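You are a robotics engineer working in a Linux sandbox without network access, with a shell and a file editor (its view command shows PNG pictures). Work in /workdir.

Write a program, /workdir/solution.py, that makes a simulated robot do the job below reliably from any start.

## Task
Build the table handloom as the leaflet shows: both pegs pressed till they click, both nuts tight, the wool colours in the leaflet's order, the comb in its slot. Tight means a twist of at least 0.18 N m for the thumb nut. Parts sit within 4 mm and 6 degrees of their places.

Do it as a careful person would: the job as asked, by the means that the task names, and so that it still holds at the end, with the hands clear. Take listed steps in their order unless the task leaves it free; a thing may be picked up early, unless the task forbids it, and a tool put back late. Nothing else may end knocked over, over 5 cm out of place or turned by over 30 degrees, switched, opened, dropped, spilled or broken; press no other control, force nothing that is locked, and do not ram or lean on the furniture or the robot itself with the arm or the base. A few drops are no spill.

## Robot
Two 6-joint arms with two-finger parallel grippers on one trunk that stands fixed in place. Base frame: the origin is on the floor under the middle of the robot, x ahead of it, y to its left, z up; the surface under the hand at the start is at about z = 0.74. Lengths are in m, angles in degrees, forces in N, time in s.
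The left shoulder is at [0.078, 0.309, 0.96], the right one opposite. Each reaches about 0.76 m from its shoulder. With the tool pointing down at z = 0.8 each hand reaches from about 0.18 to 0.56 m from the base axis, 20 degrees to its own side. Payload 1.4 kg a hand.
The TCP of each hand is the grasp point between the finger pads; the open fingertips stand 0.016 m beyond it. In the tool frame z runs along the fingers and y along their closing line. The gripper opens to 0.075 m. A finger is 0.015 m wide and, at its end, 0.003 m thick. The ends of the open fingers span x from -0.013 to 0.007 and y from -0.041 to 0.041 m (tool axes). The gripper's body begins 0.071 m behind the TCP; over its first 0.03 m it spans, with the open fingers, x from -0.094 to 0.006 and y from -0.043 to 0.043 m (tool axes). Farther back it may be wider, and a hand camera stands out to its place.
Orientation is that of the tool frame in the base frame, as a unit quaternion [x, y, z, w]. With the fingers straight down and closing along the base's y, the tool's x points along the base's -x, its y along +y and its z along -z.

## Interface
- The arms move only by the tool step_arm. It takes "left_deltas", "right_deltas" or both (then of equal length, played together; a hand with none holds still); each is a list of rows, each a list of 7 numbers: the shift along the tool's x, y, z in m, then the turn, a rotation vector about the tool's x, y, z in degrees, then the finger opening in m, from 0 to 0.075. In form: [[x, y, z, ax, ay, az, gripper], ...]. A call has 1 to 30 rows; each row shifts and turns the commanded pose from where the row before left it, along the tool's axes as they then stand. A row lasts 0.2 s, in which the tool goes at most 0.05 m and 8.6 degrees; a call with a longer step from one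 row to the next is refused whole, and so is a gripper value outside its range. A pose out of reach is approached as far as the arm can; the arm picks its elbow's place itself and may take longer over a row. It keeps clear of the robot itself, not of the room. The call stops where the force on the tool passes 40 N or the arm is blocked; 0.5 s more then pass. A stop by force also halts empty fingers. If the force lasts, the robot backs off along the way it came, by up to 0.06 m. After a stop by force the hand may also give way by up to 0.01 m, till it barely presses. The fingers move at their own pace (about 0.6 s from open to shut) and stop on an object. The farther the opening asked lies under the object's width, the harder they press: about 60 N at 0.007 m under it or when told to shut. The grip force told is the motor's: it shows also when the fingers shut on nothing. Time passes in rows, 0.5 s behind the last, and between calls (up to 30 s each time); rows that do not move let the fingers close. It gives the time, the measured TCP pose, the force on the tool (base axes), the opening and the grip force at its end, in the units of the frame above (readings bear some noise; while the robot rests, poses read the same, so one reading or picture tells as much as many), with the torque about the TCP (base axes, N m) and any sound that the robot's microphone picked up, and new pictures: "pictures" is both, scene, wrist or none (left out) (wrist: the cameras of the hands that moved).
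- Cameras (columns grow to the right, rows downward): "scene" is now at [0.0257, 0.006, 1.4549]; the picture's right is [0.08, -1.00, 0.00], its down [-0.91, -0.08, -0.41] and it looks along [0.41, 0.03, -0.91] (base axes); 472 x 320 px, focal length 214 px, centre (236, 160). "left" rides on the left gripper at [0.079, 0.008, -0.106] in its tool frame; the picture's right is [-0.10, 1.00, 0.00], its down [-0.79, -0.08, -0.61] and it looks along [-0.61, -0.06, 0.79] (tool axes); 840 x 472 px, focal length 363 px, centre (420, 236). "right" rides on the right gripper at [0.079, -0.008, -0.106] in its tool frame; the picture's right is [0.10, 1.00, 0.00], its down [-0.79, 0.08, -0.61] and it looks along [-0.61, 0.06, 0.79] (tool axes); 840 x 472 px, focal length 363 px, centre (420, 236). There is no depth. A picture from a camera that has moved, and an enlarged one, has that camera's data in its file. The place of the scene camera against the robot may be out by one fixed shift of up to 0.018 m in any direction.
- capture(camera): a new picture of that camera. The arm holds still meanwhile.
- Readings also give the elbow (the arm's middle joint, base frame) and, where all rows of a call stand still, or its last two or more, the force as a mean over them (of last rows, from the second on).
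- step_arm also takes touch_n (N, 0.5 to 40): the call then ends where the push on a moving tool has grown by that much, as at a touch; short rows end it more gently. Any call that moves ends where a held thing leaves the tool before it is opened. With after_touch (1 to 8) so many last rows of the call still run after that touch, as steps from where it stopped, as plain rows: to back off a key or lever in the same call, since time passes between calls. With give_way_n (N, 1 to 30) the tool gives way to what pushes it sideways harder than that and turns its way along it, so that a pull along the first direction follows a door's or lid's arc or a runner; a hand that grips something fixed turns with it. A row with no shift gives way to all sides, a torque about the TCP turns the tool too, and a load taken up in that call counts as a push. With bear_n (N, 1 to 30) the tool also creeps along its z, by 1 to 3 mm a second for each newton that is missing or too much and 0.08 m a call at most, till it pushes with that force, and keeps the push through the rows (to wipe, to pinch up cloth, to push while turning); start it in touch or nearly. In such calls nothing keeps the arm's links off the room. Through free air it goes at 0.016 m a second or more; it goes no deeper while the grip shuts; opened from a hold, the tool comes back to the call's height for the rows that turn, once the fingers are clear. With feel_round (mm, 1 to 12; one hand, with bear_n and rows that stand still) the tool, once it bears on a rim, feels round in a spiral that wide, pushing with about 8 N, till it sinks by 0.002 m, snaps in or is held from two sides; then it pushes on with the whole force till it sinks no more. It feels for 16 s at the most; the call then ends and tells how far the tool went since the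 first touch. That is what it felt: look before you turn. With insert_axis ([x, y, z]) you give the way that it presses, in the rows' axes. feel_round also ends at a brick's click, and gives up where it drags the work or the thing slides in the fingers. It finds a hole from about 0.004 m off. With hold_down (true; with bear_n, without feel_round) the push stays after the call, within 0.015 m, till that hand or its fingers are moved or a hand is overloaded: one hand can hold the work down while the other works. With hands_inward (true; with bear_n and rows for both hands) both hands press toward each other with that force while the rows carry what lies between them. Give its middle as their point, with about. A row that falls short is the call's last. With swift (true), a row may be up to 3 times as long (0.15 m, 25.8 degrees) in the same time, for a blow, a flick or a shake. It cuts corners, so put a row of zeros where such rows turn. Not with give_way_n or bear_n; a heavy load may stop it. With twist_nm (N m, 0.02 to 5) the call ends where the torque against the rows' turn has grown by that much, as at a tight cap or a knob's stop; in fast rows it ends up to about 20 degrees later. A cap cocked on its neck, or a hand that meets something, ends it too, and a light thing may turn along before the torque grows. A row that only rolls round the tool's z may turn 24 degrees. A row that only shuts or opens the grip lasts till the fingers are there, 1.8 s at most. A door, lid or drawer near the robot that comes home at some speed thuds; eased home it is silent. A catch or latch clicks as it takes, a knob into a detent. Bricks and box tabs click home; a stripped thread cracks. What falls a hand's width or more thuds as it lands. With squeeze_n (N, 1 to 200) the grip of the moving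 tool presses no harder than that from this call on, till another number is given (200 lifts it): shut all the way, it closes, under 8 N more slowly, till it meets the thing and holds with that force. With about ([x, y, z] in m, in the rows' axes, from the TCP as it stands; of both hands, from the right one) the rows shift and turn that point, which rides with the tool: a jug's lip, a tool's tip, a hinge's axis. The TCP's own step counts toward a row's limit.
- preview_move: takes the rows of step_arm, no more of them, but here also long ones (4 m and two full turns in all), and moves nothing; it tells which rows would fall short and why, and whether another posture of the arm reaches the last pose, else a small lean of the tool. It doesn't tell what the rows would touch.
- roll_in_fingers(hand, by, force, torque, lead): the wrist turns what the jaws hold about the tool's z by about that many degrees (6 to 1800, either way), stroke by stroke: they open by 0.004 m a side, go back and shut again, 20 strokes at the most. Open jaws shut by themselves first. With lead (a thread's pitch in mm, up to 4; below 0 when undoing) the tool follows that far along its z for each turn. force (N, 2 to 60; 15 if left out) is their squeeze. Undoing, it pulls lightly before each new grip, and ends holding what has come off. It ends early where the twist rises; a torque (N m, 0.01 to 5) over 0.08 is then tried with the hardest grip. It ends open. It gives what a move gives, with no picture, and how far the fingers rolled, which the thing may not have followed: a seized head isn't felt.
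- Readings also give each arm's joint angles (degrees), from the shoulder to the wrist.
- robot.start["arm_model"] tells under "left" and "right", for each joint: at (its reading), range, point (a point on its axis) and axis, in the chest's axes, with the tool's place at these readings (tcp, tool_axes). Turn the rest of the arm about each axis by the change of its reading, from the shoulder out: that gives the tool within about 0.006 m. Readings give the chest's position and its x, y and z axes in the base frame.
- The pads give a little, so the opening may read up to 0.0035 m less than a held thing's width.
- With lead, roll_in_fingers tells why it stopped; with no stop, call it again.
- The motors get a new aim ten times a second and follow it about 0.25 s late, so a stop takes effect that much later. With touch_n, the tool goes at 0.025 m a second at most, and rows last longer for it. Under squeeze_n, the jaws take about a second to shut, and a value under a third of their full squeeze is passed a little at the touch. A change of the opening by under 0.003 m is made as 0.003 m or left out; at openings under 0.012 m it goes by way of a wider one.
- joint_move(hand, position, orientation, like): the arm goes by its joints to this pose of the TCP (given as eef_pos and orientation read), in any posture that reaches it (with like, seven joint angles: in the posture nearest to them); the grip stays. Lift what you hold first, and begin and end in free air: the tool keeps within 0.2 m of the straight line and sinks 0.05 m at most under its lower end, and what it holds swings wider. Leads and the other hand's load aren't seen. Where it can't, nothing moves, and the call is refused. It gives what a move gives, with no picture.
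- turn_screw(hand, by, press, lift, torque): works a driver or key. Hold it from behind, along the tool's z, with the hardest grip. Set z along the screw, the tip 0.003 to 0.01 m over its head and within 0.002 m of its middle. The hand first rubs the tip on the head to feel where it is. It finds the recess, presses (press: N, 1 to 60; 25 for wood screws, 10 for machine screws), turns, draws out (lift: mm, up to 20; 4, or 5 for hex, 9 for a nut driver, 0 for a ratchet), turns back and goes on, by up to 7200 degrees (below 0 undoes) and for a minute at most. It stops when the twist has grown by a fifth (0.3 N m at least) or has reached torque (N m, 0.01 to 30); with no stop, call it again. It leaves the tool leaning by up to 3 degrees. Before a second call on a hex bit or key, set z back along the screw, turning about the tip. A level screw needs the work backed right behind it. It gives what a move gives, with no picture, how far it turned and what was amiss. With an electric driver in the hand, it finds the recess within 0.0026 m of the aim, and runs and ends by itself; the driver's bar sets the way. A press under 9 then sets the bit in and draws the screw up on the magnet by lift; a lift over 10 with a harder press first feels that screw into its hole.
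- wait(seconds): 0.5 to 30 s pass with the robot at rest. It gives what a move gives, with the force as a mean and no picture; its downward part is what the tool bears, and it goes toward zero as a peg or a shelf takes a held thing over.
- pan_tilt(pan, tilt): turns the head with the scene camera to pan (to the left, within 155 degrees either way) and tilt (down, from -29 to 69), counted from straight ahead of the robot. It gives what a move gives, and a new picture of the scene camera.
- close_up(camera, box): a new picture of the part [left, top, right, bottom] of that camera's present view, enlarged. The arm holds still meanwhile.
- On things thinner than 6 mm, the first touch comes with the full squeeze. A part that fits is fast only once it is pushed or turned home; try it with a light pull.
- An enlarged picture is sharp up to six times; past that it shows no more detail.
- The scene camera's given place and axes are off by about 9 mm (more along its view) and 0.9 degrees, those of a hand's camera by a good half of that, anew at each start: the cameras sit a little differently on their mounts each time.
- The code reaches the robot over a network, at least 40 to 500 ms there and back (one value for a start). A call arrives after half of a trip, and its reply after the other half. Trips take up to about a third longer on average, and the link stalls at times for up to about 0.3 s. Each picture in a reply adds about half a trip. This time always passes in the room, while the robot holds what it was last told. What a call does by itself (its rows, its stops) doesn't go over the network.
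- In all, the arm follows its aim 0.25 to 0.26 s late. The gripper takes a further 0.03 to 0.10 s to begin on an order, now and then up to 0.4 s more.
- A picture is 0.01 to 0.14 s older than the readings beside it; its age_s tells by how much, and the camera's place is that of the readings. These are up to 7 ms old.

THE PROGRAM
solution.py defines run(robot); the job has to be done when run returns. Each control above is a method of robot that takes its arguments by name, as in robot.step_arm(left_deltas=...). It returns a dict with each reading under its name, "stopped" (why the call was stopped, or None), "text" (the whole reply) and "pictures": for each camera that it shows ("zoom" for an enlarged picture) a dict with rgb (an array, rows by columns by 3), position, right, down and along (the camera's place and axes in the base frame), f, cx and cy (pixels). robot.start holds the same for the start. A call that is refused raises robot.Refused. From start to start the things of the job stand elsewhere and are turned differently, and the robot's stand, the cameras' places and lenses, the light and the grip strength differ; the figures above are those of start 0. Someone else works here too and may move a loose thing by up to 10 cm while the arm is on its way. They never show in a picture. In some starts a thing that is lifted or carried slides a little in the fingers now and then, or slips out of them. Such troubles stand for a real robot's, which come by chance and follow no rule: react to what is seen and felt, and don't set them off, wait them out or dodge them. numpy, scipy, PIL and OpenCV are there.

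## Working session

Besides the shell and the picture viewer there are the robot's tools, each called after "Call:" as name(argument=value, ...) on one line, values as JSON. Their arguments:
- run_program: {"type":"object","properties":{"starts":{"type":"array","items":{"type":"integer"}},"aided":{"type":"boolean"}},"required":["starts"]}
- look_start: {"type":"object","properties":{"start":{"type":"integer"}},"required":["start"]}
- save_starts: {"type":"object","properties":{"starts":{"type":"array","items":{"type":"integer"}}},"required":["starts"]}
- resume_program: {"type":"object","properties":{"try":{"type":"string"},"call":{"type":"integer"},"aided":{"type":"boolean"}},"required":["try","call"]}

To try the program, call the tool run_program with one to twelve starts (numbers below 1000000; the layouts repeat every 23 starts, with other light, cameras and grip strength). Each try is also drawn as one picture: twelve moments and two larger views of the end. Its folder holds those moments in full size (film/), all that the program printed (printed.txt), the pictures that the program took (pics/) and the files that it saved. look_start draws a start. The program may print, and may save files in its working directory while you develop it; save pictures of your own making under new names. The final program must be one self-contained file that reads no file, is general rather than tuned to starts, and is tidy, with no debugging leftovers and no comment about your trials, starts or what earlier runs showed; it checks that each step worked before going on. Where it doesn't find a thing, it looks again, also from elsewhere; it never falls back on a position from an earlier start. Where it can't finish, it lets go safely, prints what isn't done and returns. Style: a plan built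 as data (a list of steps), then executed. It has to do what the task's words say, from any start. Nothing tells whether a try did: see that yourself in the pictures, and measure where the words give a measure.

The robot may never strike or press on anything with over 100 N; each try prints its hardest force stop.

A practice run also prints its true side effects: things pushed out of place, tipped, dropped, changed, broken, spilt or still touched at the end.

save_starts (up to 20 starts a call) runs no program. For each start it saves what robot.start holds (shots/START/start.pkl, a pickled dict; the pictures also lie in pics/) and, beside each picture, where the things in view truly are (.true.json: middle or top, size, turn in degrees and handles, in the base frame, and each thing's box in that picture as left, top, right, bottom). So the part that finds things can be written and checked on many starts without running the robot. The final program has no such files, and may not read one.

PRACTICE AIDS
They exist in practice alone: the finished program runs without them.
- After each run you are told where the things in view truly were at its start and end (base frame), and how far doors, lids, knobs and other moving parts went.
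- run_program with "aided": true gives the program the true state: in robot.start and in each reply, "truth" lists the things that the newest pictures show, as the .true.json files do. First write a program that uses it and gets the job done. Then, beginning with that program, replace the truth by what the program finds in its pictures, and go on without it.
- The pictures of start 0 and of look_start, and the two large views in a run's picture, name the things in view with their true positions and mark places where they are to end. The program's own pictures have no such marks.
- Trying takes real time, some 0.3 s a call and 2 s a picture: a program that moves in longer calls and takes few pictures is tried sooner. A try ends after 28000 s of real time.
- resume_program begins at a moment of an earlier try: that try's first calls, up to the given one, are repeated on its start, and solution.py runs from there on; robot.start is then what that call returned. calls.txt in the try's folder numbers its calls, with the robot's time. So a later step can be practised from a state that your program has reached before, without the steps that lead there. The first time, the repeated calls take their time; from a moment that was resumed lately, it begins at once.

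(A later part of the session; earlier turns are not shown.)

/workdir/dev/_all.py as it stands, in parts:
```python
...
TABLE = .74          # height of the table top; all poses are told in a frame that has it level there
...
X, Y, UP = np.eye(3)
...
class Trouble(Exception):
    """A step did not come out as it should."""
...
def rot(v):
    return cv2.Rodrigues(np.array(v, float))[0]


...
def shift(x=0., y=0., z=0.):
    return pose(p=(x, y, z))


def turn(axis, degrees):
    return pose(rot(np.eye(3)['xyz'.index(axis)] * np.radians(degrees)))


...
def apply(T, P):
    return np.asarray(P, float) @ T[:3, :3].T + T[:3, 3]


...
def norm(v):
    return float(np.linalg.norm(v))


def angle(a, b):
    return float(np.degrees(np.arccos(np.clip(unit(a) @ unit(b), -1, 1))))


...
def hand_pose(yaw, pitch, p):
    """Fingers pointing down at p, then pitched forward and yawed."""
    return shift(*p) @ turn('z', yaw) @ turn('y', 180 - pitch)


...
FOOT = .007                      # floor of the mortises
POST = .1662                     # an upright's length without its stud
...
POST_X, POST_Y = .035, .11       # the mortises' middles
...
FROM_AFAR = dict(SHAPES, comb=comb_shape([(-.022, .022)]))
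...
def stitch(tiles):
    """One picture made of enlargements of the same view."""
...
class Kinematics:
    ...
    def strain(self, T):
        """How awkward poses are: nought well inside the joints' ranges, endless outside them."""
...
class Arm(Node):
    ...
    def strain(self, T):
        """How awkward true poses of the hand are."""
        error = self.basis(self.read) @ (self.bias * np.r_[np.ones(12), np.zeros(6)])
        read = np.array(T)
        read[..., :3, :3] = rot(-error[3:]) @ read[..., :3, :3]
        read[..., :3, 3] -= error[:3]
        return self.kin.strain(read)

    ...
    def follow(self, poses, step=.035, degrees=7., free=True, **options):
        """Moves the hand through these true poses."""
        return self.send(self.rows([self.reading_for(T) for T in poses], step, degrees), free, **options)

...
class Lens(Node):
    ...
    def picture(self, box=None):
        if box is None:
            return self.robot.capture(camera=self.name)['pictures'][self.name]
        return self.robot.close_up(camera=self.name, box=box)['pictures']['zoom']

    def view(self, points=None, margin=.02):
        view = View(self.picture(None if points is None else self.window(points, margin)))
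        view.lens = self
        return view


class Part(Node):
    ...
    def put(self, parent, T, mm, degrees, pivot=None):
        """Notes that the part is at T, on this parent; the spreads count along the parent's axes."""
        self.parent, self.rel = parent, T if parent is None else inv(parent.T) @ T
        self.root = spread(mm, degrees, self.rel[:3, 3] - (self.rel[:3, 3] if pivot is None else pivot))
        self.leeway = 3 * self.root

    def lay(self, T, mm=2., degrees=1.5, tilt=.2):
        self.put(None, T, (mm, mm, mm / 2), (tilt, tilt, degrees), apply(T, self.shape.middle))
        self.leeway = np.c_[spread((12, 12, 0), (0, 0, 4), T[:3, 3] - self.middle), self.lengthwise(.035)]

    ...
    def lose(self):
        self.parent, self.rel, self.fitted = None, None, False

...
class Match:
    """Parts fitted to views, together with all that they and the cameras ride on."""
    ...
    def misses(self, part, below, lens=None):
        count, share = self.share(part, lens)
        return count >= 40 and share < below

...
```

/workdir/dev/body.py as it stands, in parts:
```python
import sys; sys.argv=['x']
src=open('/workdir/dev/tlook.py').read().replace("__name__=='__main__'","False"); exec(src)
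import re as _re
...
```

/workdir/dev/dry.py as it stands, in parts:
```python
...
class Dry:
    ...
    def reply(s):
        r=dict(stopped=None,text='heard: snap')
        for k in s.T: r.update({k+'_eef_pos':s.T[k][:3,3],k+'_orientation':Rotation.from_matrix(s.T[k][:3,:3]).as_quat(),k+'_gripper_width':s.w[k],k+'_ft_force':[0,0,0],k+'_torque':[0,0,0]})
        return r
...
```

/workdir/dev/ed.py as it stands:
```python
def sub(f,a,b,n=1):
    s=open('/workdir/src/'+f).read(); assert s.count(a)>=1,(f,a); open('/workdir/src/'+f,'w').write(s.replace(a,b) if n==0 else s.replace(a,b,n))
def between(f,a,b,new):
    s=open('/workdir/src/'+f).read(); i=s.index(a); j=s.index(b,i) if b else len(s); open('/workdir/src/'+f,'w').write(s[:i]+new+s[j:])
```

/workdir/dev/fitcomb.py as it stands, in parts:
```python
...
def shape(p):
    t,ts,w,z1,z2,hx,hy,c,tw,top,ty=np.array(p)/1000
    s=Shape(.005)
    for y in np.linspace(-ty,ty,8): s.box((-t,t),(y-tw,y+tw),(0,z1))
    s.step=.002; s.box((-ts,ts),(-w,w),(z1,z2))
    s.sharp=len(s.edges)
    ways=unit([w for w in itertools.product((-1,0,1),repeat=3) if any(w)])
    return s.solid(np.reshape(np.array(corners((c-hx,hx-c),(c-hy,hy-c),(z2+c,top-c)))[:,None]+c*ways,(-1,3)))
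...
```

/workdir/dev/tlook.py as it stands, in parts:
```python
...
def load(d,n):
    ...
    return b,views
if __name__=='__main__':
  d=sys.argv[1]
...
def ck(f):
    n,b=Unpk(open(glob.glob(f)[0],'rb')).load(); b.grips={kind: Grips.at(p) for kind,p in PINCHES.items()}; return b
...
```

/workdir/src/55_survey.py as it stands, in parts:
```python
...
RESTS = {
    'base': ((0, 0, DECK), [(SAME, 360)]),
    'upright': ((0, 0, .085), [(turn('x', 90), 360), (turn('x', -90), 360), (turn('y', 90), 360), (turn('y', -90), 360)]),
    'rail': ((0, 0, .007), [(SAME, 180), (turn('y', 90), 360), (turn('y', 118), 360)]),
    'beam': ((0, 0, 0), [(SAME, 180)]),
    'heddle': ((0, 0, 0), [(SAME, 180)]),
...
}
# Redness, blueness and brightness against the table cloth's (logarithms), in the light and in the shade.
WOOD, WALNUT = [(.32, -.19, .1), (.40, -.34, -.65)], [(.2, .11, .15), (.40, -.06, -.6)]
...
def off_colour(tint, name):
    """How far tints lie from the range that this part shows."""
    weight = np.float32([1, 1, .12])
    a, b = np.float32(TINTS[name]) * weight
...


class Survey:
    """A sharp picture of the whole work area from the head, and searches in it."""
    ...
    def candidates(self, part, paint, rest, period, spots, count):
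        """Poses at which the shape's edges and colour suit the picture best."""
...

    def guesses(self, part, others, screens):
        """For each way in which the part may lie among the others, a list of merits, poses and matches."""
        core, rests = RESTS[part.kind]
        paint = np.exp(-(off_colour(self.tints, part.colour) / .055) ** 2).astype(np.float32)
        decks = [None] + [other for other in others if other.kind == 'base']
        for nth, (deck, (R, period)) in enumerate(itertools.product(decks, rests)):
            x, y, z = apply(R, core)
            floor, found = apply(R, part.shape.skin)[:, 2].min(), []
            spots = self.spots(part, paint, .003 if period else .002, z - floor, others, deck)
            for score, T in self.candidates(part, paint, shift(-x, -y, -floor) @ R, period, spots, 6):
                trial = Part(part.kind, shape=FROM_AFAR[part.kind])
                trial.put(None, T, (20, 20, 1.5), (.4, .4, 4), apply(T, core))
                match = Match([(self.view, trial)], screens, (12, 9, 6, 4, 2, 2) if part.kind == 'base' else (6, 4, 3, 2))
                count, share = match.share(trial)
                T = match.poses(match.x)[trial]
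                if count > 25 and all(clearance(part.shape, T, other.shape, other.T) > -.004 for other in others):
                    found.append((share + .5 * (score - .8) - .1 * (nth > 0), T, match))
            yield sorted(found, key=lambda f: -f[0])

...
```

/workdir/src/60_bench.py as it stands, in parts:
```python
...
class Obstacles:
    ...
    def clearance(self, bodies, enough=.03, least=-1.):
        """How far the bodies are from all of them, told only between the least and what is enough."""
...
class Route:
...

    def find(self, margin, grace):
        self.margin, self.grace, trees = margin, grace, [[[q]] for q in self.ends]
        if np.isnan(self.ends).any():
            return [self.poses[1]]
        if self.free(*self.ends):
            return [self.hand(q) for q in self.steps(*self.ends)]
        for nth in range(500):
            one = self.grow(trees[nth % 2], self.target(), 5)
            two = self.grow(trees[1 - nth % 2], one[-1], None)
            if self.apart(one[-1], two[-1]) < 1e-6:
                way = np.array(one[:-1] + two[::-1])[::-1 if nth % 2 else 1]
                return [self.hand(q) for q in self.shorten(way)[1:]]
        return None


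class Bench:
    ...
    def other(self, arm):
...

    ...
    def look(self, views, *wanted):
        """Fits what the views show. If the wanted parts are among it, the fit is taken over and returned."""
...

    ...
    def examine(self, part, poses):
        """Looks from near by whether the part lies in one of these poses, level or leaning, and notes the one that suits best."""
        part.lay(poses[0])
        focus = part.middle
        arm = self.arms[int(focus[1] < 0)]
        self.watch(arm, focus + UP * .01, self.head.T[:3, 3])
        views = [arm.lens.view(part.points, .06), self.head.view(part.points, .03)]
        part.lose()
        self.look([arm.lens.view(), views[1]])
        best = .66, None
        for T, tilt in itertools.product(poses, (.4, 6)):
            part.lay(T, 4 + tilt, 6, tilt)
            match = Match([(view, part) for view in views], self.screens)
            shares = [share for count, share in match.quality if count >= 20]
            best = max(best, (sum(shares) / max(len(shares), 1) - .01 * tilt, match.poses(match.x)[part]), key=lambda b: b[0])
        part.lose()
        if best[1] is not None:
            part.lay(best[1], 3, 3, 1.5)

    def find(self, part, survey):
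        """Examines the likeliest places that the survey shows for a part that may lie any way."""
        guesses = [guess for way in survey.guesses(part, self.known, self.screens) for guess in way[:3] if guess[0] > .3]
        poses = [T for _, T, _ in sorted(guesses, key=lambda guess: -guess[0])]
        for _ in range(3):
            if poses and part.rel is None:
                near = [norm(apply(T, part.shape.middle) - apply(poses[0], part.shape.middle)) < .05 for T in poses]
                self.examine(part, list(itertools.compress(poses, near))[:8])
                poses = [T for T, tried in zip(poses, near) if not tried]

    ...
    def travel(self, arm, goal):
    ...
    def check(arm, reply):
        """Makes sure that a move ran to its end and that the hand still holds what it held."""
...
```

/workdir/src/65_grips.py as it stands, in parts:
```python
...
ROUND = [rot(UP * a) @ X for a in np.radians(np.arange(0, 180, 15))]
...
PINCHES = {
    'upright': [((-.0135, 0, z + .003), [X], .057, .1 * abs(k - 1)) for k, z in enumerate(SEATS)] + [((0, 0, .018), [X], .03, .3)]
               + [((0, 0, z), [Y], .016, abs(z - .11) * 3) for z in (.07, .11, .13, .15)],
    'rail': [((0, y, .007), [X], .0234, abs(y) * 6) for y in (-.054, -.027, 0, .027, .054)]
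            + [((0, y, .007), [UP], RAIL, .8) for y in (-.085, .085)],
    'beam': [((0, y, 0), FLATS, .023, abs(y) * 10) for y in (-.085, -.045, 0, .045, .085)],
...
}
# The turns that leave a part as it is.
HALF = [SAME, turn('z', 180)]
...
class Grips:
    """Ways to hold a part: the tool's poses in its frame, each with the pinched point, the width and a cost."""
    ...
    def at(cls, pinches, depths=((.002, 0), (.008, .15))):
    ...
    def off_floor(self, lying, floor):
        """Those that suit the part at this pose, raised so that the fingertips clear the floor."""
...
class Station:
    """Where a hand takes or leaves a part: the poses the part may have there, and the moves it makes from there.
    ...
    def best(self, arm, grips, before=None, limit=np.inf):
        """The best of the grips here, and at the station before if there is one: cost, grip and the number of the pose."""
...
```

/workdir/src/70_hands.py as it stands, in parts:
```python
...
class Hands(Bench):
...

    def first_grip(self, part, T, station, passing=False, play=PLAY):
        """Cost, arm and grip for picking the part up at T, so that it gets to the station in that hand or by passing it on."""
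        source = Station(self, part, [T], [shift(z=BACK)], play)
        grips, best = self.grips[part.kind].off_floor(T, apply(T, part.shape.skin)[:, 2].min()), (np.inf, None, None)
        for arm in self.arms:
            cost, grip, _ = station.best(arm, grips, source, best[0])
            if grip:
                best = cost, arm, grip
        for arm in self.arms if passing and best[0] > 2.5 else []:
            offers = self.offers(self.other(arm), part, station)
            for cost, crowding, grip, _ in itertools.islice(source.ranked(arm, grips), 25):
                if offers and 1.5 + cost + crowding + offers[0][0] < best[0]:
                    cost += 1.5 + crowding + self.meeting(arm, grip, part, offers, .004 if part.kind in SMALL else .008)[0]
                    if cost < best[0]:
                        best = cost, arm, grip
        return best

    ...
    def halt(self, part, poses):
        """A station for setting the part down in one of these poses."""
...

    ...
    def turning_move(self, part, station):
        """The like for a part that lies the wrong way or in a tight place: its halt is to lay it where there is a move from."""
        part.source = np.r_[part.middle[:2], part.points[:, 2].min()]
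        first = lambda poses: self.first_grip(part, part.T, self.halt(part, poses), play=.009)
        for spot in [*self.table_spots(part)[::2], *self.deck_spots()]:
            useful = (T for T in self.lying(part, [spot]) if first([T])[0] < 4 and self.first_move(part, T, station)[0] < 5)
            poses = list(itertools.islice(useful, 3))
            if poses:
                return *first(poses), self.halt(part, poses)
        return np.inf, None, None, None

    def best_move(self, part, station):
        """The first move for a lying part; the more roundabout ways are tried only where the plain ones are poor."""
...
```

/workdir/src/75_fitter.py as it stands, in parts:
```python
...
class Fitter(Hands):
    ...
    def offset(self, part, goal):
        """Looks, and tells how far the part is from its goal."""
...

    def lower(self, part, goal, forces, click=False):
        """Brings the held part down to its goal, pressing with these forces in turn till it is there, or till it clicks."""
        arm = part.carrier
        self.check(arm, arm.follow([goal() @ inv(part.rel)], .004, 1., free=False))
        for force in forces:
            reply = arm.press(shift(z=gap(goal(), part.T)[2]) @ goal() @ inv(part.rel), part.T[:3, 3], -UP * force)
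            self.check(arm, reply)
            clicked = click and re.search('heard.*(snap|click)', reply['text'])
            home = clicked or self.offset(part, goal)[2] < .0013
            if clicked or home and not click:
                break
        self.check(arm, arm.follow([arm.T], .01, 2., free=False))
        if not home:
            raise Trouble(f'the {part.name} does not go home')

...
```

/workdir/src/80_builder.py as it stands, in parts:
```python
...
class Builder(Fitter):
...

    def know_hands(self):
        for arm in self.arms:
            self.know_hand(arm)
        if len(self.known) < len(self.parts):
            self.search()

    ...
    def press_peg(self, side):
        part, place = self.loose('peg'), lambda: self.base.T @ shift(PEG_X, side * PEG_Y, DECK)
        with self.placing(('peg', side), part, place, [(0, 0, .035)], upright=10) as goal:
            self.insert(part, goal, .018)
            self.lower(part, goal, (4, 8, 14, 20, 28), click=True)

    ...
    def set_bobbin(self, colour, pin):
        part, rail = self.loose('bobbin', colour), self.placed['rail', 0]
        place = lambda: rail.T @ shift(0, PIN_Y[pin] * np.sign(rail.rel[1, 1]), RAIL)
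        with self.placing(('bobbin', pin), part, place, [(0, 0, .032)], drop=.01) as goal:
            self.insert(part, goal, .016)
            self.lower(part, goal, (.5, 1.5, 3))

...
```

View /workdir/v/x.jpg

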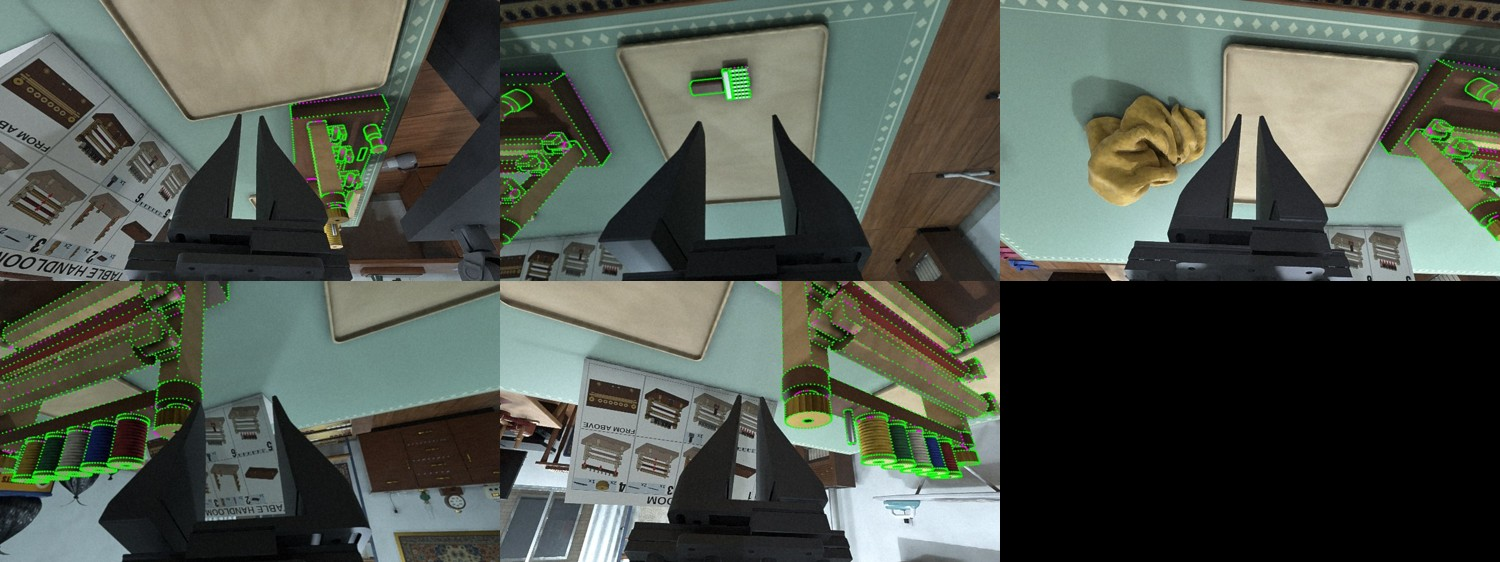

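```bash
cd /workdir && cat > /tmp/e.py <<'EOF'
exec(open('/workdir/dev/ed.py').read())
# lower: slack
sub('75_fitter.py','''    def lower(self, part, goal, forces, click=False):
        """Brings the held part down to its goal, pressing with these forces in turn till it is there, or till it clicks."""
''','''    def lower(self, part, goal, forces, click=False, slack=.002):
        """Brings the held part down to its goal, pressing with these forces in turn till it is there, or till it clicks.

        It may stay short of it by the slack, from where it slides home by itself.
        """
''')
sub('75_fitter.py','''            clicked = click and re.search('heard.*(snap|click)', reply['text'])
            home = clicked or self.offset(part, goal)[2] < .0013
            if clicked or home and not click:
                break
        self.check(arm, arm.follow([arm.T], .01, 2., free=False))
        if not home:
''','''            clicked = click and re.search('heard.*(snap|click)', reply['text'])
            short = 0 if clicked else self.offset(part, goal)[2]
            if clicked or short < .0013 and not click:
                break
        self.check(arm, arm.follow([arm.T], .01, 2., free=False))
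        if short > slack:
''')
sub('80_builder.py',"self.lower(part, goal, (.5, 1.5, 3))","self.lower(part, goal, (.5, 1.5, 3), slack=.009)")
sub('80_builder.py',"(4, 8, 14, 20, 28), click=True)","(4, 8, 14, 20, 28), click=True, slack=.0013)")
# leaning
sub('55_survey.py','''# Redness, blueness''','''# How long parts may lie with one end up on something.
LEANS = {
    'upright': [(turn('x', side + a), 360) for side in (90, -90) for a in (-26, -14, 14, 26)],
    'comb': [(turn('y', 90 + a), 360) for a in (-40, -22, 22, 40)],
    **{kind: [(turn('x', a), 360) for a in (11, 22, 35)] for kind in ('rail', 'beam', 'heddle')},
}
# Redness, blueness''')
between('55_survey.py','    def guesses(self','    def find(self','''    def guesses(self, part, others, screens, leaning=False):
        """For each way in which the part may lie among the others, or lean on them, a list of merits, poses and matches."""
        core, rests = RESTS[part.kind]
        paint = np.exp(-(off_colour(self.tints, part.colour) / .055) ** 2).astype(np.float32)
        decks = [None] + [other for other in others if other.kind == 'base' and not leaning]
        for nth, (deck, (R, period)) in enumerate(itertools.product(decks, LEANS.get(part.kind, []) if leaning else rests)):
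            x, y, z = apply(R, core)
            floor, found = apply(R, part.shape.skin)[:, 2].min(), []
            spots = self.spots(part, paint, .003 if period else .002, z - floor, others, deck)
            for score, T in self.candidates(part, paint, shift(-x, -y, -floor) @ R, period, spots, 6):
                trial = Part(part.kind, shape=FROM_AFAR[part.kind])
                trial.put(None, T, (20, 20, 1.5 + 4 * leaning), (.4 + 5 * leaning, .4 + 5 * leaning, 4), apply(T, core))
                match = Match([(self.view, trial)], screens, (12, 9, 6, 4, 2, 2) if part.kind == 'base' else (6, 4, 3, 2))
                count, share = match.share(trial)
                T = match.poses(match.x)[trial]
                room = min([.03] + [clearance(part.shape, T, other.shape, other.T) for other in others])
                if count > 25 and (abs(room) < .015 if leaning else room > -.004):
                    found.append((share + .5 * (score - .8) - .1 * (nth > 0 or leaning), T, match))
            yield sorted(found, key=lambda f: -f[0])

''')
between('60_bench.py','    def find(self, part, survey):','    def know_hand','''    def on_table(self, part, T):
        return self.edge < apply(T, part.shape.middle)[0] < self.LEAFLET.skin[:, 0].min()

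    def find(self, part, survey):
        """Examines the likeliest places that the survey shows for a part that may lie any way, or else lean on something."""
        for leaning in (False, True):
            ways = survey.guesses(part, self.known, self.screens, leaning) if part.rel is None else []
            guesses = sorted((guess for way in ways for guess in way[:3] if guess[0] > .3), key=lambda guess: -guess[0])
            poses = [T for _, T, _ in guesses if self.on_table(part, T)]
            for _ in range(3 - leaning):
                if poses and part.rel is None:
                    near = [norm(apply(T, part.shape.middle) - apply(poses[0], part.shape.middle)) < .05 for T in poses]
                    self.examine(part, list(itertools.compress(poses, near))[:8])
                    poses = [T for T, tried in zip(poses, near) if not tried]

    def search(self):
        """With the hands out of the way, looks which parts have moved. Lost ones are sought from the head, then from the hands."""
        for arm in self.arms:
            self.travel(arm, arm.home)
        self.survey, lost = Survey(self.head), lambda: [part for part in self.parts if part.rel is None]
        match = self.match([self.survey.view])
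        loose = [part for part in self.known if not part.fitted and part is not self.base]
        if match.misses(self.base, .55):
            if not self.survey.find(self.base, []):
                raise Trouble('the base is not to be seen')
            match = self.look([self.survey.view])
        for part in loose:
            if match.misses(part, .55):
                part.lose()
        for part in lost():
            self.find(part, self.survey)
        middle = np.minimum(self.base.middle, (.4, np.inf, TABLE))
        for (x, y, pitch), arm in itertools.product(((.08, .2, 10), (-.03, .21, 0), (.03, .4, 5)), self.arms):
            lookout = hand_pose(0, pitch, middle + (x, y * arm.sign, .2))
            if lost() and arm.strain(lookout) < np.inf:
                arm.opening = .075
                self.travel(arm, lookout)
                self.look([arm.lens.view()])
                survey = Survey(arm.lens, arm.lens.picture())
                for part in lost():
                    self.find(part, survey)
                self.travel(arm, arm.home)

''')
sub('60_bench.py',"        if best[1] is not None:\n","        if best[1] is not None and self.on_table(part, best[1]):\n")
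# spare grips
sub('65_grips.py','''# The turns that leave''','''# Pinches at round ends, which a hand can take from more sides: good enough for laying a part somewhere better.
ENDS = {
    'upright': [((0, 0, POST + .015), ROUND, .006, 1)],
    'rail': [((0, y, .007), ROUND, .032, 1) for y in (-POST_Y, POST_Y)],
    **{kind: [((0, y, 0), [rot(Y * a) @ X for a in np.radians(np.arange(0, 180, 15))], .01, 1) for y in (-.114, .114)]
       for kind in ('beam', 'heddle')},
}
# The turns that leave''')
sub('70_hands.py','''    def first_grip(self, part, T, station, passing=False, play=PLAY):''','''    def first_grip(self, part, T, station, passing=False, play=PLAY, grips=None):''')
sub('70_hands.py','''        grips, best = self.grips[part.kind].off_floor(''','''        grips, best = (grips or self.grips[part.kind]).off_floor(''')
sub('70_hands.py','''        first = lambda poses: self.first_grip(part, part.T, self.halt(part, poses), play=.009)
''','''        grips = Grips.at(PINCHES[part.kind] + ENDS.get(part.kind, []))
        first = lambda poses: self.first_grip(part, part.T, self.halt(part, poses), play=.009, grips=grips)
''')
EOF
python /tmp/e.py; cat > /tmp/t.py <<'EOF'
import sys; sys.argv=['x']
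exec(open('/workdir/dev/tlook.py').read().replace("__name__=='__main__'","False"))
np.set_printoptions(precision=3)
b=ck('runs/037_start24/ck_114_look.pkl'); d=pickle.load(open('runs/009_start1/survey.pkl','rb')); b.survey=Survey(b.head,stitch(d['tiles']))
part=[p for p in b.parts if p.kind=='upright' and p not in b.known][0]
for yaw in (0,180):
  for x in (.594,.63):
    part.lay(shift(x,.176,TABLE+.008)@turn('z',yaw)@turn('x',90)@shift(*-part.shape.middle))
    st=Station(b,part,[b.base.T@shift(POST_X,POST_Y,FOOT)],[shift(z=.045)],.012,1.)
    t=time.time(); c,arm,g,h=b.best_move(part,st); print(yaw,x,c,arm and arm.side,g and (g.points,angle((part.T@g.G[0])[:3,2],-UP)),h and h.poses[0][:3,3],'%.0fs'%(time.time()-t))
EOF
python /tmp/t.py; for n in 24 26 32; do ls runs/037_start$n/ck_*_s*.pkl | tail -1; done
```

```text
0 0.594 inf None None None 2s
0 0.63 inf None None None 1s
180 0.594 1.4134518778758904 left (array([[0.   , 0.   , 0.181]]), 15.000000000000018) [0.63  0.086 0.748] 1s
180 0.63 2.448185445570048 left (array([[0.   , 0.   , 0.181]]), 15.000000000000018) [0.24  0.075 0.784] 2s
runs/037_start24/ck_063_s03.pkl
runs/037_start26/ck_144_s04.pkl
runs/037_start32/ck_901_s14.pkl
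```

```bash
cd /workdir && ls && wc -l src/*.py && ls runs | tail -30 && cat /tmp/t.py
```

```text
dev
lg
log.txt
mont.py
pics
runs
shots
solution.py
src
start0
v
   104 src/10_math.py
   242 src/20_shapes.py
   206 src/30_vision.py
    29 src/35_node.py
   246 src/40_arm.py
   162 src/50_world.py
   153 src/55_survey.py
   341 src/60_bench.py
   130 src/65_grips.py
   246 src/70_hands.py
   141 src/75_fitter.py
   289 src/80_builder.py
    33 src/90_plan.py
  2322 total
031_start8
031_start9
032_start0
033_start6
034_start10
034_start29
034_start3
034_start4
034_start8
034_start9
035_start3
036_start23
036_start24
036_start25
036_start26
036_start27
036_start28
036_start30
036_start31
036_start32
036_start33
036_start34
036_start6
037_start23
037_start24
037_start26
037_start27
037_start32
037_start33
038_start27
import sys; sys.argv=['x']
exec(open('/workdir/dev/tlook.py').read().replace("__name__=='__main__'","False"))
np.set_printoptions(precision=3)
b=ck('runs/037_start24/ck_114_look.pkl'); d=pickle.load(open('runs/009_start1/survey.pkl','rb')); b.survey=Survey(b.head,stitch(d['tiles']))
part=[p for p in b.parts if p.kind=='upright' and p not in b.known][0]
for yaw in (0,180):
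  for x in (.594,.63):
    part.lay(shift(x,.176,TABLE+.008)@turn('z',yaw)@turn('x',90)@shift(*-part.shape.middle))
    st=Station(b,part,[b.base.T@shift(POST_X,POST_Y,FOOT)],[shift(z=.045)],.012,1.)
    t=time.time(); c,arm,g,h=b.best_move(part,st); print(yaw,x,c,arm and arm.side,g and (g.points,angle((part.T@g.G[0])[:3,2],-UP)),h and h.poses[0][:3,3],'%.0fs'%(time.time()-t))
```

```bash
cd /workdir && cat src/60_bench.py
```

```text
# ---------------------------------------------------------------- the bench

class Obstacles:
    """What an arm has to keep clear of."""

    def __init__(self, entries):
        self.entries = entries
        self.middles = np.array([apply(T, shape.middle) for shape, T in entries])
        self.radii = np.array([shape.radius for shape, _ in entries])

    def clearance(self, bodies, enough=.03, least=-1.):
        """How far the bodies are from all of them, told only between the least and what is enough."""
        room = enough
        for shape, T in bodies:
            apart = np.linalg.norm(self.middles - apply(T, shape.middle), axis=1) - self.radii - shape.radius
            for i in np.flatnonzero(apart < room):
                room = min(room, clearance(shape, T, *self.entries[i]))
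                if room < least:
                    return room
        return room


class Route:
    """A search for a way by the joints: trees of free moves grow from both of its ends till they meet."""

    WEIGHTS = np.array([3, 3, 2.5, 1.3, 1.3, .8])

    def __init__(self, arm, goal, room, rng):
        self.kin, self.room, self.rng = arm.kin, room, rng
        self.margin, self.grace, self.barred = 0., 0., []
        self.poses = np.array([arm.T, goal])
        self.ends = self.kin.angles(np.array([arm.read, arm.reading_for(goal)]))
        self.rooms = np.array([room(T) for T in self.poses])
        self.offsets = [gap(self.kin.chain(q)[0], T) for q, T in zip(np.nan_to_num(self.ends), self.poses)]

    def apart(self, a, b):
        return np.linalg.norm((np.asarray(a) - b) * self.WEIGHTS, axis=-1)

    def hand(self, q):
        shares = self.apart(self.ends[::-1], q) + 1e-9
        return nudge(self.kin.chain(q)[0], shares @ self.offsets / shares.sum())

    def steps(self, a, b):
        return np.linspace(a, b, int(self.apart(a, b) / .12) + 2)[1:]

    def clear(self, q):
        """Whether the arm has the margin of room at these angles. Near a tight end less will do, for the length of the grace."""
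        if any(self.apart(q, bar) < min(.6, .7 * self.apart(self.ends, bar).min()) for bar in self.barred):
            return False
        T = self.hand(q)
        away = np.maximum(np.linalg.norm(self.poses[:, :3, 3] - T[:3, 3], axis=1) - self.grace, 0)
        needed = min(self.margin, *(self.rooms - .002 + .12 * away))
        return self.room(T, needed) >= needed

    def free(self, a, b):
        return all(self.clear(q) for q in self.rng.permutation(self.steps(a, b)))

    def grow(self, tree, target, most):
        """Extends the nearest branch toward the target by that many steps at most, and returns it."""
        branch = tree[np.argmin(self.apart([branch[-1] for branch in tree], target))]
        for q in itertools.takewhile(self.clear, self.steps(branch[-1], target)[:most]):
            branch = branch + [q]
            tree.append(branch)
        return branch

    def target(self):
        """Angles somewhere beside the straight way, rather above it."""
        share, scatter = np.clip(self.rng.uniform(-.3, 1.3), 0, 1), self.rng.uniform(.02, .16)
        while True:
            T = self.kin.chain(self.ends[0] + share * (self.ends[1] - self.ends[0]))[0]
            T = nudge(T, scatter * self.rng.normal((-.3, 0, .6, 0, 0, 0), (1, 1, 1, 3, 3, 3)))
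            if np.isfinite(self.kin.strain(T)):
                return self.kin.angles(T)
            share, scatter = self.rng.uniform(), self.rng.uniform(.02, .3)

    def shorten(self, way):
        for _ in range(40):
            i, j = np.sort(self.rng.integers(len(way), size=2))
            if self.apart(way[i:j], way[i + 1:j + 1]).sum() > self.apart(way[i], way[j]) + .05 and self.free(way[i], way[j]):
                way = np.vstack([way[:i + 1], self.steps(way[i], way[j]), way[j + 1:]])
        return way

    def find(self, margin, grace):
        self.margin, self.grace, trees = margin, grace, [[[q]] for q in self.ends]
        if np.isnan(self.ends).any():
            return [self.poses[1]]
        if self.free(*self.ends):
            return [self.hand(q) for q in self.steps(*self.ends)]
        for nth in range(500):
            one = self.grow(trees[nth % 2], self.target(), 5)
            two = self.grow(trees[1 - nth % 2], one[-1], None)
            if self.apart(one[-1], two[-1]) < 1e-6:
                way = np.array(one[:-1] + two[::-1])[::-1 if nth % 2 else 1]
                return [self.hand(q) for q in self.shorten(way)[1:]]
        return None


class Bench:
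    """The robot with its picture of the work: it looks, and it moves the hands clear of things."""

    TRUNK = (Shape().box((-.2, .08), (-.07, .07), (.5, 1.6), False).box((-.2, .155), (-.45, .45), (.5, .9), False)
             .box((0, .12), (.24, .36), (.9, 1), False).box((0, .12), (-.36, -.24), (.9, 1), False))
    LEAFLET = Shape().solid(corners((.70, .9), (-.36, .2), (TABLE,)) + corners((.76, .9), (-.36, .2), (1.1,)), False)

    def __init__(self, robot, kit):
        self.robot, self.rng = robot, np.random.default_rng(0)
        self.arms = [Arm(robot, side) for side in ('left', 'right')]
        self.parts = [Part(*entry) for entry in kit]
        self.base = self.parts[0]
        self.head = self.survey = None
        self.edge = 0.   # how far ahead the table begins
        self.furniture = [(self.TRUNK, SAME), (self.LEAFLET, SAME)]

    def other(self, arm):
        return self.arms[arm is self.arms[0]]

    @property
    def known(self):
        return [part for part in self.parts if all(node.rel is not None for node in part.line())]

    # Looking

    def screens(self, lens):
        """What may stand between a camera and a part."""
        out = [(part, part.shape, SAME, .0005 if part.fitted else .001) for part in self.known]
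        for arm in self.arms:
            own = lens.parent is arm
            out.append((arm, arm.gripper(camera=not own), SAME, .0008 if own else .003))
            out += [(arm, shape, inv(arm.T) @ T, 0) for shape, T in arm.limbs(arm.T)[:2 if own else 4]]
        return out

    def match(self, views, wanted=()):
        """Fits all known parts to the views; wanted ones that fit poorly are sought a little farther off."""
        pairs = [(view, part) for view in views for part in self.known if view.lens.shows(view, part)]
        match = Match(pairs, self.screens)
        for part in wanted:
            (count, share), rel = match.share(part), part.rel
            if match.doubts(part) and match.seek(part):
                second = Match(pairs, self.screens)
                if second.share(part)[1] > share + .05 and np.prod(second.share(part)) > .9 * count * share:
                    match = second
                else:
                    part.rel = rel
        return match

    def look(self, views, *wanted):
        """Fits what the views show. If the wanted parts are among it, the fit is taken over and returned."""
        match = self.match(views, wanted)
        if all(match.sees(part) for part in wanted):
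            return match.accept()
        return None

    def take_stock(self):
        """Finds the parts on the table. They set the head's camera right, as they all lie level."""
        for arm in self.arms:
            self.travel(arm, arm.home)
        self.head = Lens(self.robot, 'scene', self.robot.pan_tilt(pan=0, tilt=58)['pictures']['scene'])
        self.survey = Survey(self.head)
        for part in self.parts:
            part.lose()
        for part in self.parts:
            self.survey.find(part, self.known, self.screens)
        if self.base not in self.known:
            raise Trouble('the base is not to be seen')
        self.head.root = spread(5, .4)
        for part in self.known:
            part.put(None, part.T, (20, 20, .5), (.3, .3, 2), part.middle)
        Match([(self.survey.view, part) for part in self.known], None, (6, 4, 3, 2, 2, 2)).accept()
        for part in self.known:
            part.lay(part.T)
        self.head.root = Node.root
        self.edge = self.survey.near_edge(self.base.middle[1])
        beside = min(part.middle[1] for part in self.known) - .09
        self.furniture[2:] = [(Shape().box((.3, .75), (beside - .3, beside), (TABLE, TABLE + .06), False), SAME)]

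    def watch(self, arm, focus, eye, coming=()):
        """Sets the hand where its camera sees the focus from another side than that eye, clear of the other hand's poses to come."""
        other = self.other(arm)
        coming = list(coming) or [other.T]
        poses = [hand_pose(yaw, pitch, focus) @ shift(x, 0, -z) for yaw in range(-180, 180, 15) for pitch in range(-20, 80, 10)
                 for x, z in ((0, .08), (-.03, .11), (0, .14), (0, .2), (.02, .26))]
        x, y, z = apply(inv(arm.T), focus)
        staying = [arm.T] * int(.05 < z < .27 and -.03 < x < .02 and abs(y) < .06)
        poses = np.array(staying + poses)
        eyes = (poses @ arm.lens.rel)[:, :3, 3]
        sights, distances = unit(eyes - focus), np.linalg.norm(eyes - focus, axis=1)
        costs = arm.strain(poses) + (sights @ unit(eye - focus)) ** 2 + 3 * (sights[:, 2] - .45) ** 2 + 3 * distances
        costs += .04 * np.nan_to_num(np.linalg.norm((arm.kin.angles(poses) - arm.kin.angles(arm.read)) * Route.WEIGHTS, axis=1))
        costs[:len(staying)] -= .3
        bodies = [body for T in coming for body in self.bodies(other, T, min(other.width + .02, .075))]
        obstacles, cloud = Obstacles(self.fixtures() + bodies), focus + np.array(corners((-.012, .012), (-.012, .012), (0, .015)))
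        screens = self.fixtures() + [(other.gripper(), coming[-1])] + other.limbs(coming[-1])
        found = []
        for i in np.argsort(costs):
            if costs[i] >= min([9] + [cost + .2 for cost, _ in found]):
                break
            if self.room(arm, poses[i], obstacles, .02) >= .02:
                hidden = np.zeros(len(cloud), bool)
                for shape, T in screens + arm.limbs(poses[i])[:2]:
                    hidden |= shape.hides(apply(inv(T), cloud), apply(inv(T), eyes[i]), -.001)
                found.append((costs[i] + 2 * hidden.mean(), i))
        for _, i in sorted(found)[:3]:
            path = self.route(arm, poses[i])
            if path:
                return self.check(arm, arm.follow(path))
        self.travel(arm, arm.home)

    def examine(self, part, poses):
        """Looks from near by whether the part lies in one of these poses, level or leaning, and notes the one that suits best."""
        part.lay(poses[0])
        focus = part.middle
        arm = self.arms[int(focus[1] < 0)]
        self.watch(arm, focus + UP * .01, self.head.T[:3, 3])
        views = [arm.lens.view(part.points, .06), self.head.view(part.points, .03)]
        part.lose()
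        self.look([arm.lens.view(), views[1]])
        best = .66, None
        for T, tilt in itertools.product(poses, (.4, 6)):
            part.lay(T, 4 + tilt, 6, tilt)
            match = Match([(view, part) for view in views], self.screens)
            shares = [share for count, share in match.quality if count >= 20]
            best = max(best, (sum(shares) / max(len(shares), 1) - .01 * tilt, match.poses(match.x)[part]), key=lambda b: b[0])
        part.lose()
        if best[1] is not None and self.on_table(part, best[1]):
            part.lay(best[1], 3, 3, 1.5)

    def on_table(self, part, T):
        return self.edge < apply(T, part.shape.middle)[0] < self.LEAFLET.skin[:, 0].min()

    def find(self, part, survey):
        """Examines the likeliest places that the survey shows for a part that may lie any way, or else lean on something."""
        for leaning in (False, True):
            ways = survey.guesses(part, self.known, self.screens, leaning) if part.rel is None else []
            guesses = sorted((guess for way in ways for guess in way[:3] if guess[0] > .3), key=lambda guess: -guess[0])
            poses = [T for _, T, _ in guesses if self.on_table(part, T)]
            for _ in range(3 - leaning):
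                if poses and part.rel is None:
                    near = [norm(apply(T, part.shape.middle) - apply(poses[0], part.shape.middle)) < .05 for T in poses]
                    self.examine(part, list(itertools.compress(poses, near))[:8])
                    poses = [T for T, tried in zip(poses, near) if not tried]

    def search(self):
        """With the hands out of the way, looks which parts have moved. Lost ones are sought from the head, then from the hands."""
        for arm in self.arms:
            self.travel(arm, arm.home)
        self.survey, lost = Survey(self.head), lambda: [part for part in self.parts if part.rel is None]
        match = self.match([self.survey.view])
        loose = [part for part in self.known if not part.fitted and part is not self.base]
        if match.misses(self.base, .55):
            if not self.survey.find(self.base, []):
                raise Trouble('the base is not to be seen')
            match = self.look([self.survey.view])
        for part in loose:
            if match.misses(part, .55):
                part.lose()
        for part in lost():
            self.find(part, self.survey)
        middle = np.minimum(self.base.middle, (.4, np.inf, TABLE))
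        for (x, y, pitch), arm in itertools.product(((.08, .2, 10), (-.03, .21, 0), (.03, .4, 5)), self.arms):
            lookout = hand_pose(0, pitch, middle + (x, y * arm.sign, .2))
            if lost() and arm.strain(lookout) < np.inf:
                arm.opening = .075
                self.travel(arm, lookout)
                self.look([arm.lens.view()])
                survey = Survey(arm.lens, arm.lens.picture())
                for part in lost():
                    self.find(part, survey)
                self.travel(arm, arm.home)

    def know_hand(self, arm):
        """Finds where the hand's camera sits from how it sees the fingers, then how far the hand is off its readings."""
        own = [part.middle for part in self.known if part.middle[1] * arm.sign > self.base.middle[1] * arm.sign + .15]
        y = np.mean(own, 0)[1] if own else .3 * arm.sign
        self.travel(arm, hand_pose(0, 10, (.4, y, .88)))
        view, fingers = arm.lens.view(), Part('fingers', shape=finger_outline(arm.width))
        fingers.put(arm, arm.T, 0, 0)
        Match([(view, fingers)]).accept()
        arm.lens.root = Node.root
        self.look([view])
        x, y, _ = self.base.middle
        self.travel(arm, hand_pose(-25 * arm.sign, 25, (min(x - .1, .46), y + .07 * arm.sign, .87)))
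        self.look([arm.lens.view()], self.base)

    # Moving about

    def fixtures(self, *spared):
        """Shapes and poses of all that stands still."""
        return [(part.shape, part.T) for part in self.known if part not in spared and not part.carrier] + self.furniture

    @staticmethod
    def bodies(arm, T, width=None):
        """Shapes and poses of the hand at T, what it holds and its arm."""
        return [(arm.gripper(width), T)] + ([(arm.held.shape, T @ arm.held.rel)] if arm.held else []) + arm.limbs(T)[1:]

    def obstacles(self, arm):
        other = self.other(arm)
        return Obstacles(self.fixtures() + self.bodies(other, other.T) + other.limbs(other.T)[:1])

    def room(self, arm, T, obstacles, least=-1.):
        """How much room the arm has at T on its way. What it holds has to stay over the table."""
        bodies = self.bodies(arm, T)
        height = min(apply(U, shape.skin)[:, 2].min() for shape, U in bodies) - TABLE - .02
        over_table = apply(T @ arm.held.rel, arm.held.shape.middle)[0] - self.edge - .03 if arm.held else np.inf
        own = [clearance(*bodies[0], *upper_arm) + .012 for upper_arm in arm.limbs(T)[:1]]
        return min(height, over_table, *own, obstacles.clearance(bodies, least=least))

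    def route(self, arm, goal):
        """Poses on a free way to the goal that the robot says it can go, or None if there is none."""
        obstacles = self.obstacles(arm)
        route = Route(arm, goal, lambda T, least=-1.: self.room(arm, T, obstacles, least), self.rng)
        for _ in range(4):
            path = route.find(.022, 0) or route.find(.02, .05) or route.find(.012, .1)
            barred = arm.barred(path) if path else []
            if not barred:
                return path
            route.barred += list(arm.kin.angles(barred))
        return None

    def travel(self, arm, goal):
        if norm(gap(arm.T, goal) * (1, 1, 1, .2, .2, .2)) < .01:
            return
        other = self.other(arm)
        idle = not (other.held or other.grasped) and norm(gap(other.T, other.home)[:3]) > .05
        crowded = idle and Obstacles(self.bodies(other, other.T)).clearance(self.bodies(arm, goal)) < .03
        path = None if crowded else self.route(arm, goal)
        if path is None and idle:
            other.follow(self.route(other, other.home) or [other.T])
            path = self.route(arm, goal)
        if path is None:
            raise Trouble(f'the {arm.side} hand has no free way')
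        self.check(arm, arm.follow(path))

    @staticmethod
    def check(arm, reply):
        """Makes sure that a move ran to its end and that the hand still holds what it held."""
        if arm.held and not arm.holding:
            raise Missing(arm.held)
        if reply['stopped']:
            raise Trouble(f'the {arm.side} arm was stopped: {reply["stopped"]}')
```

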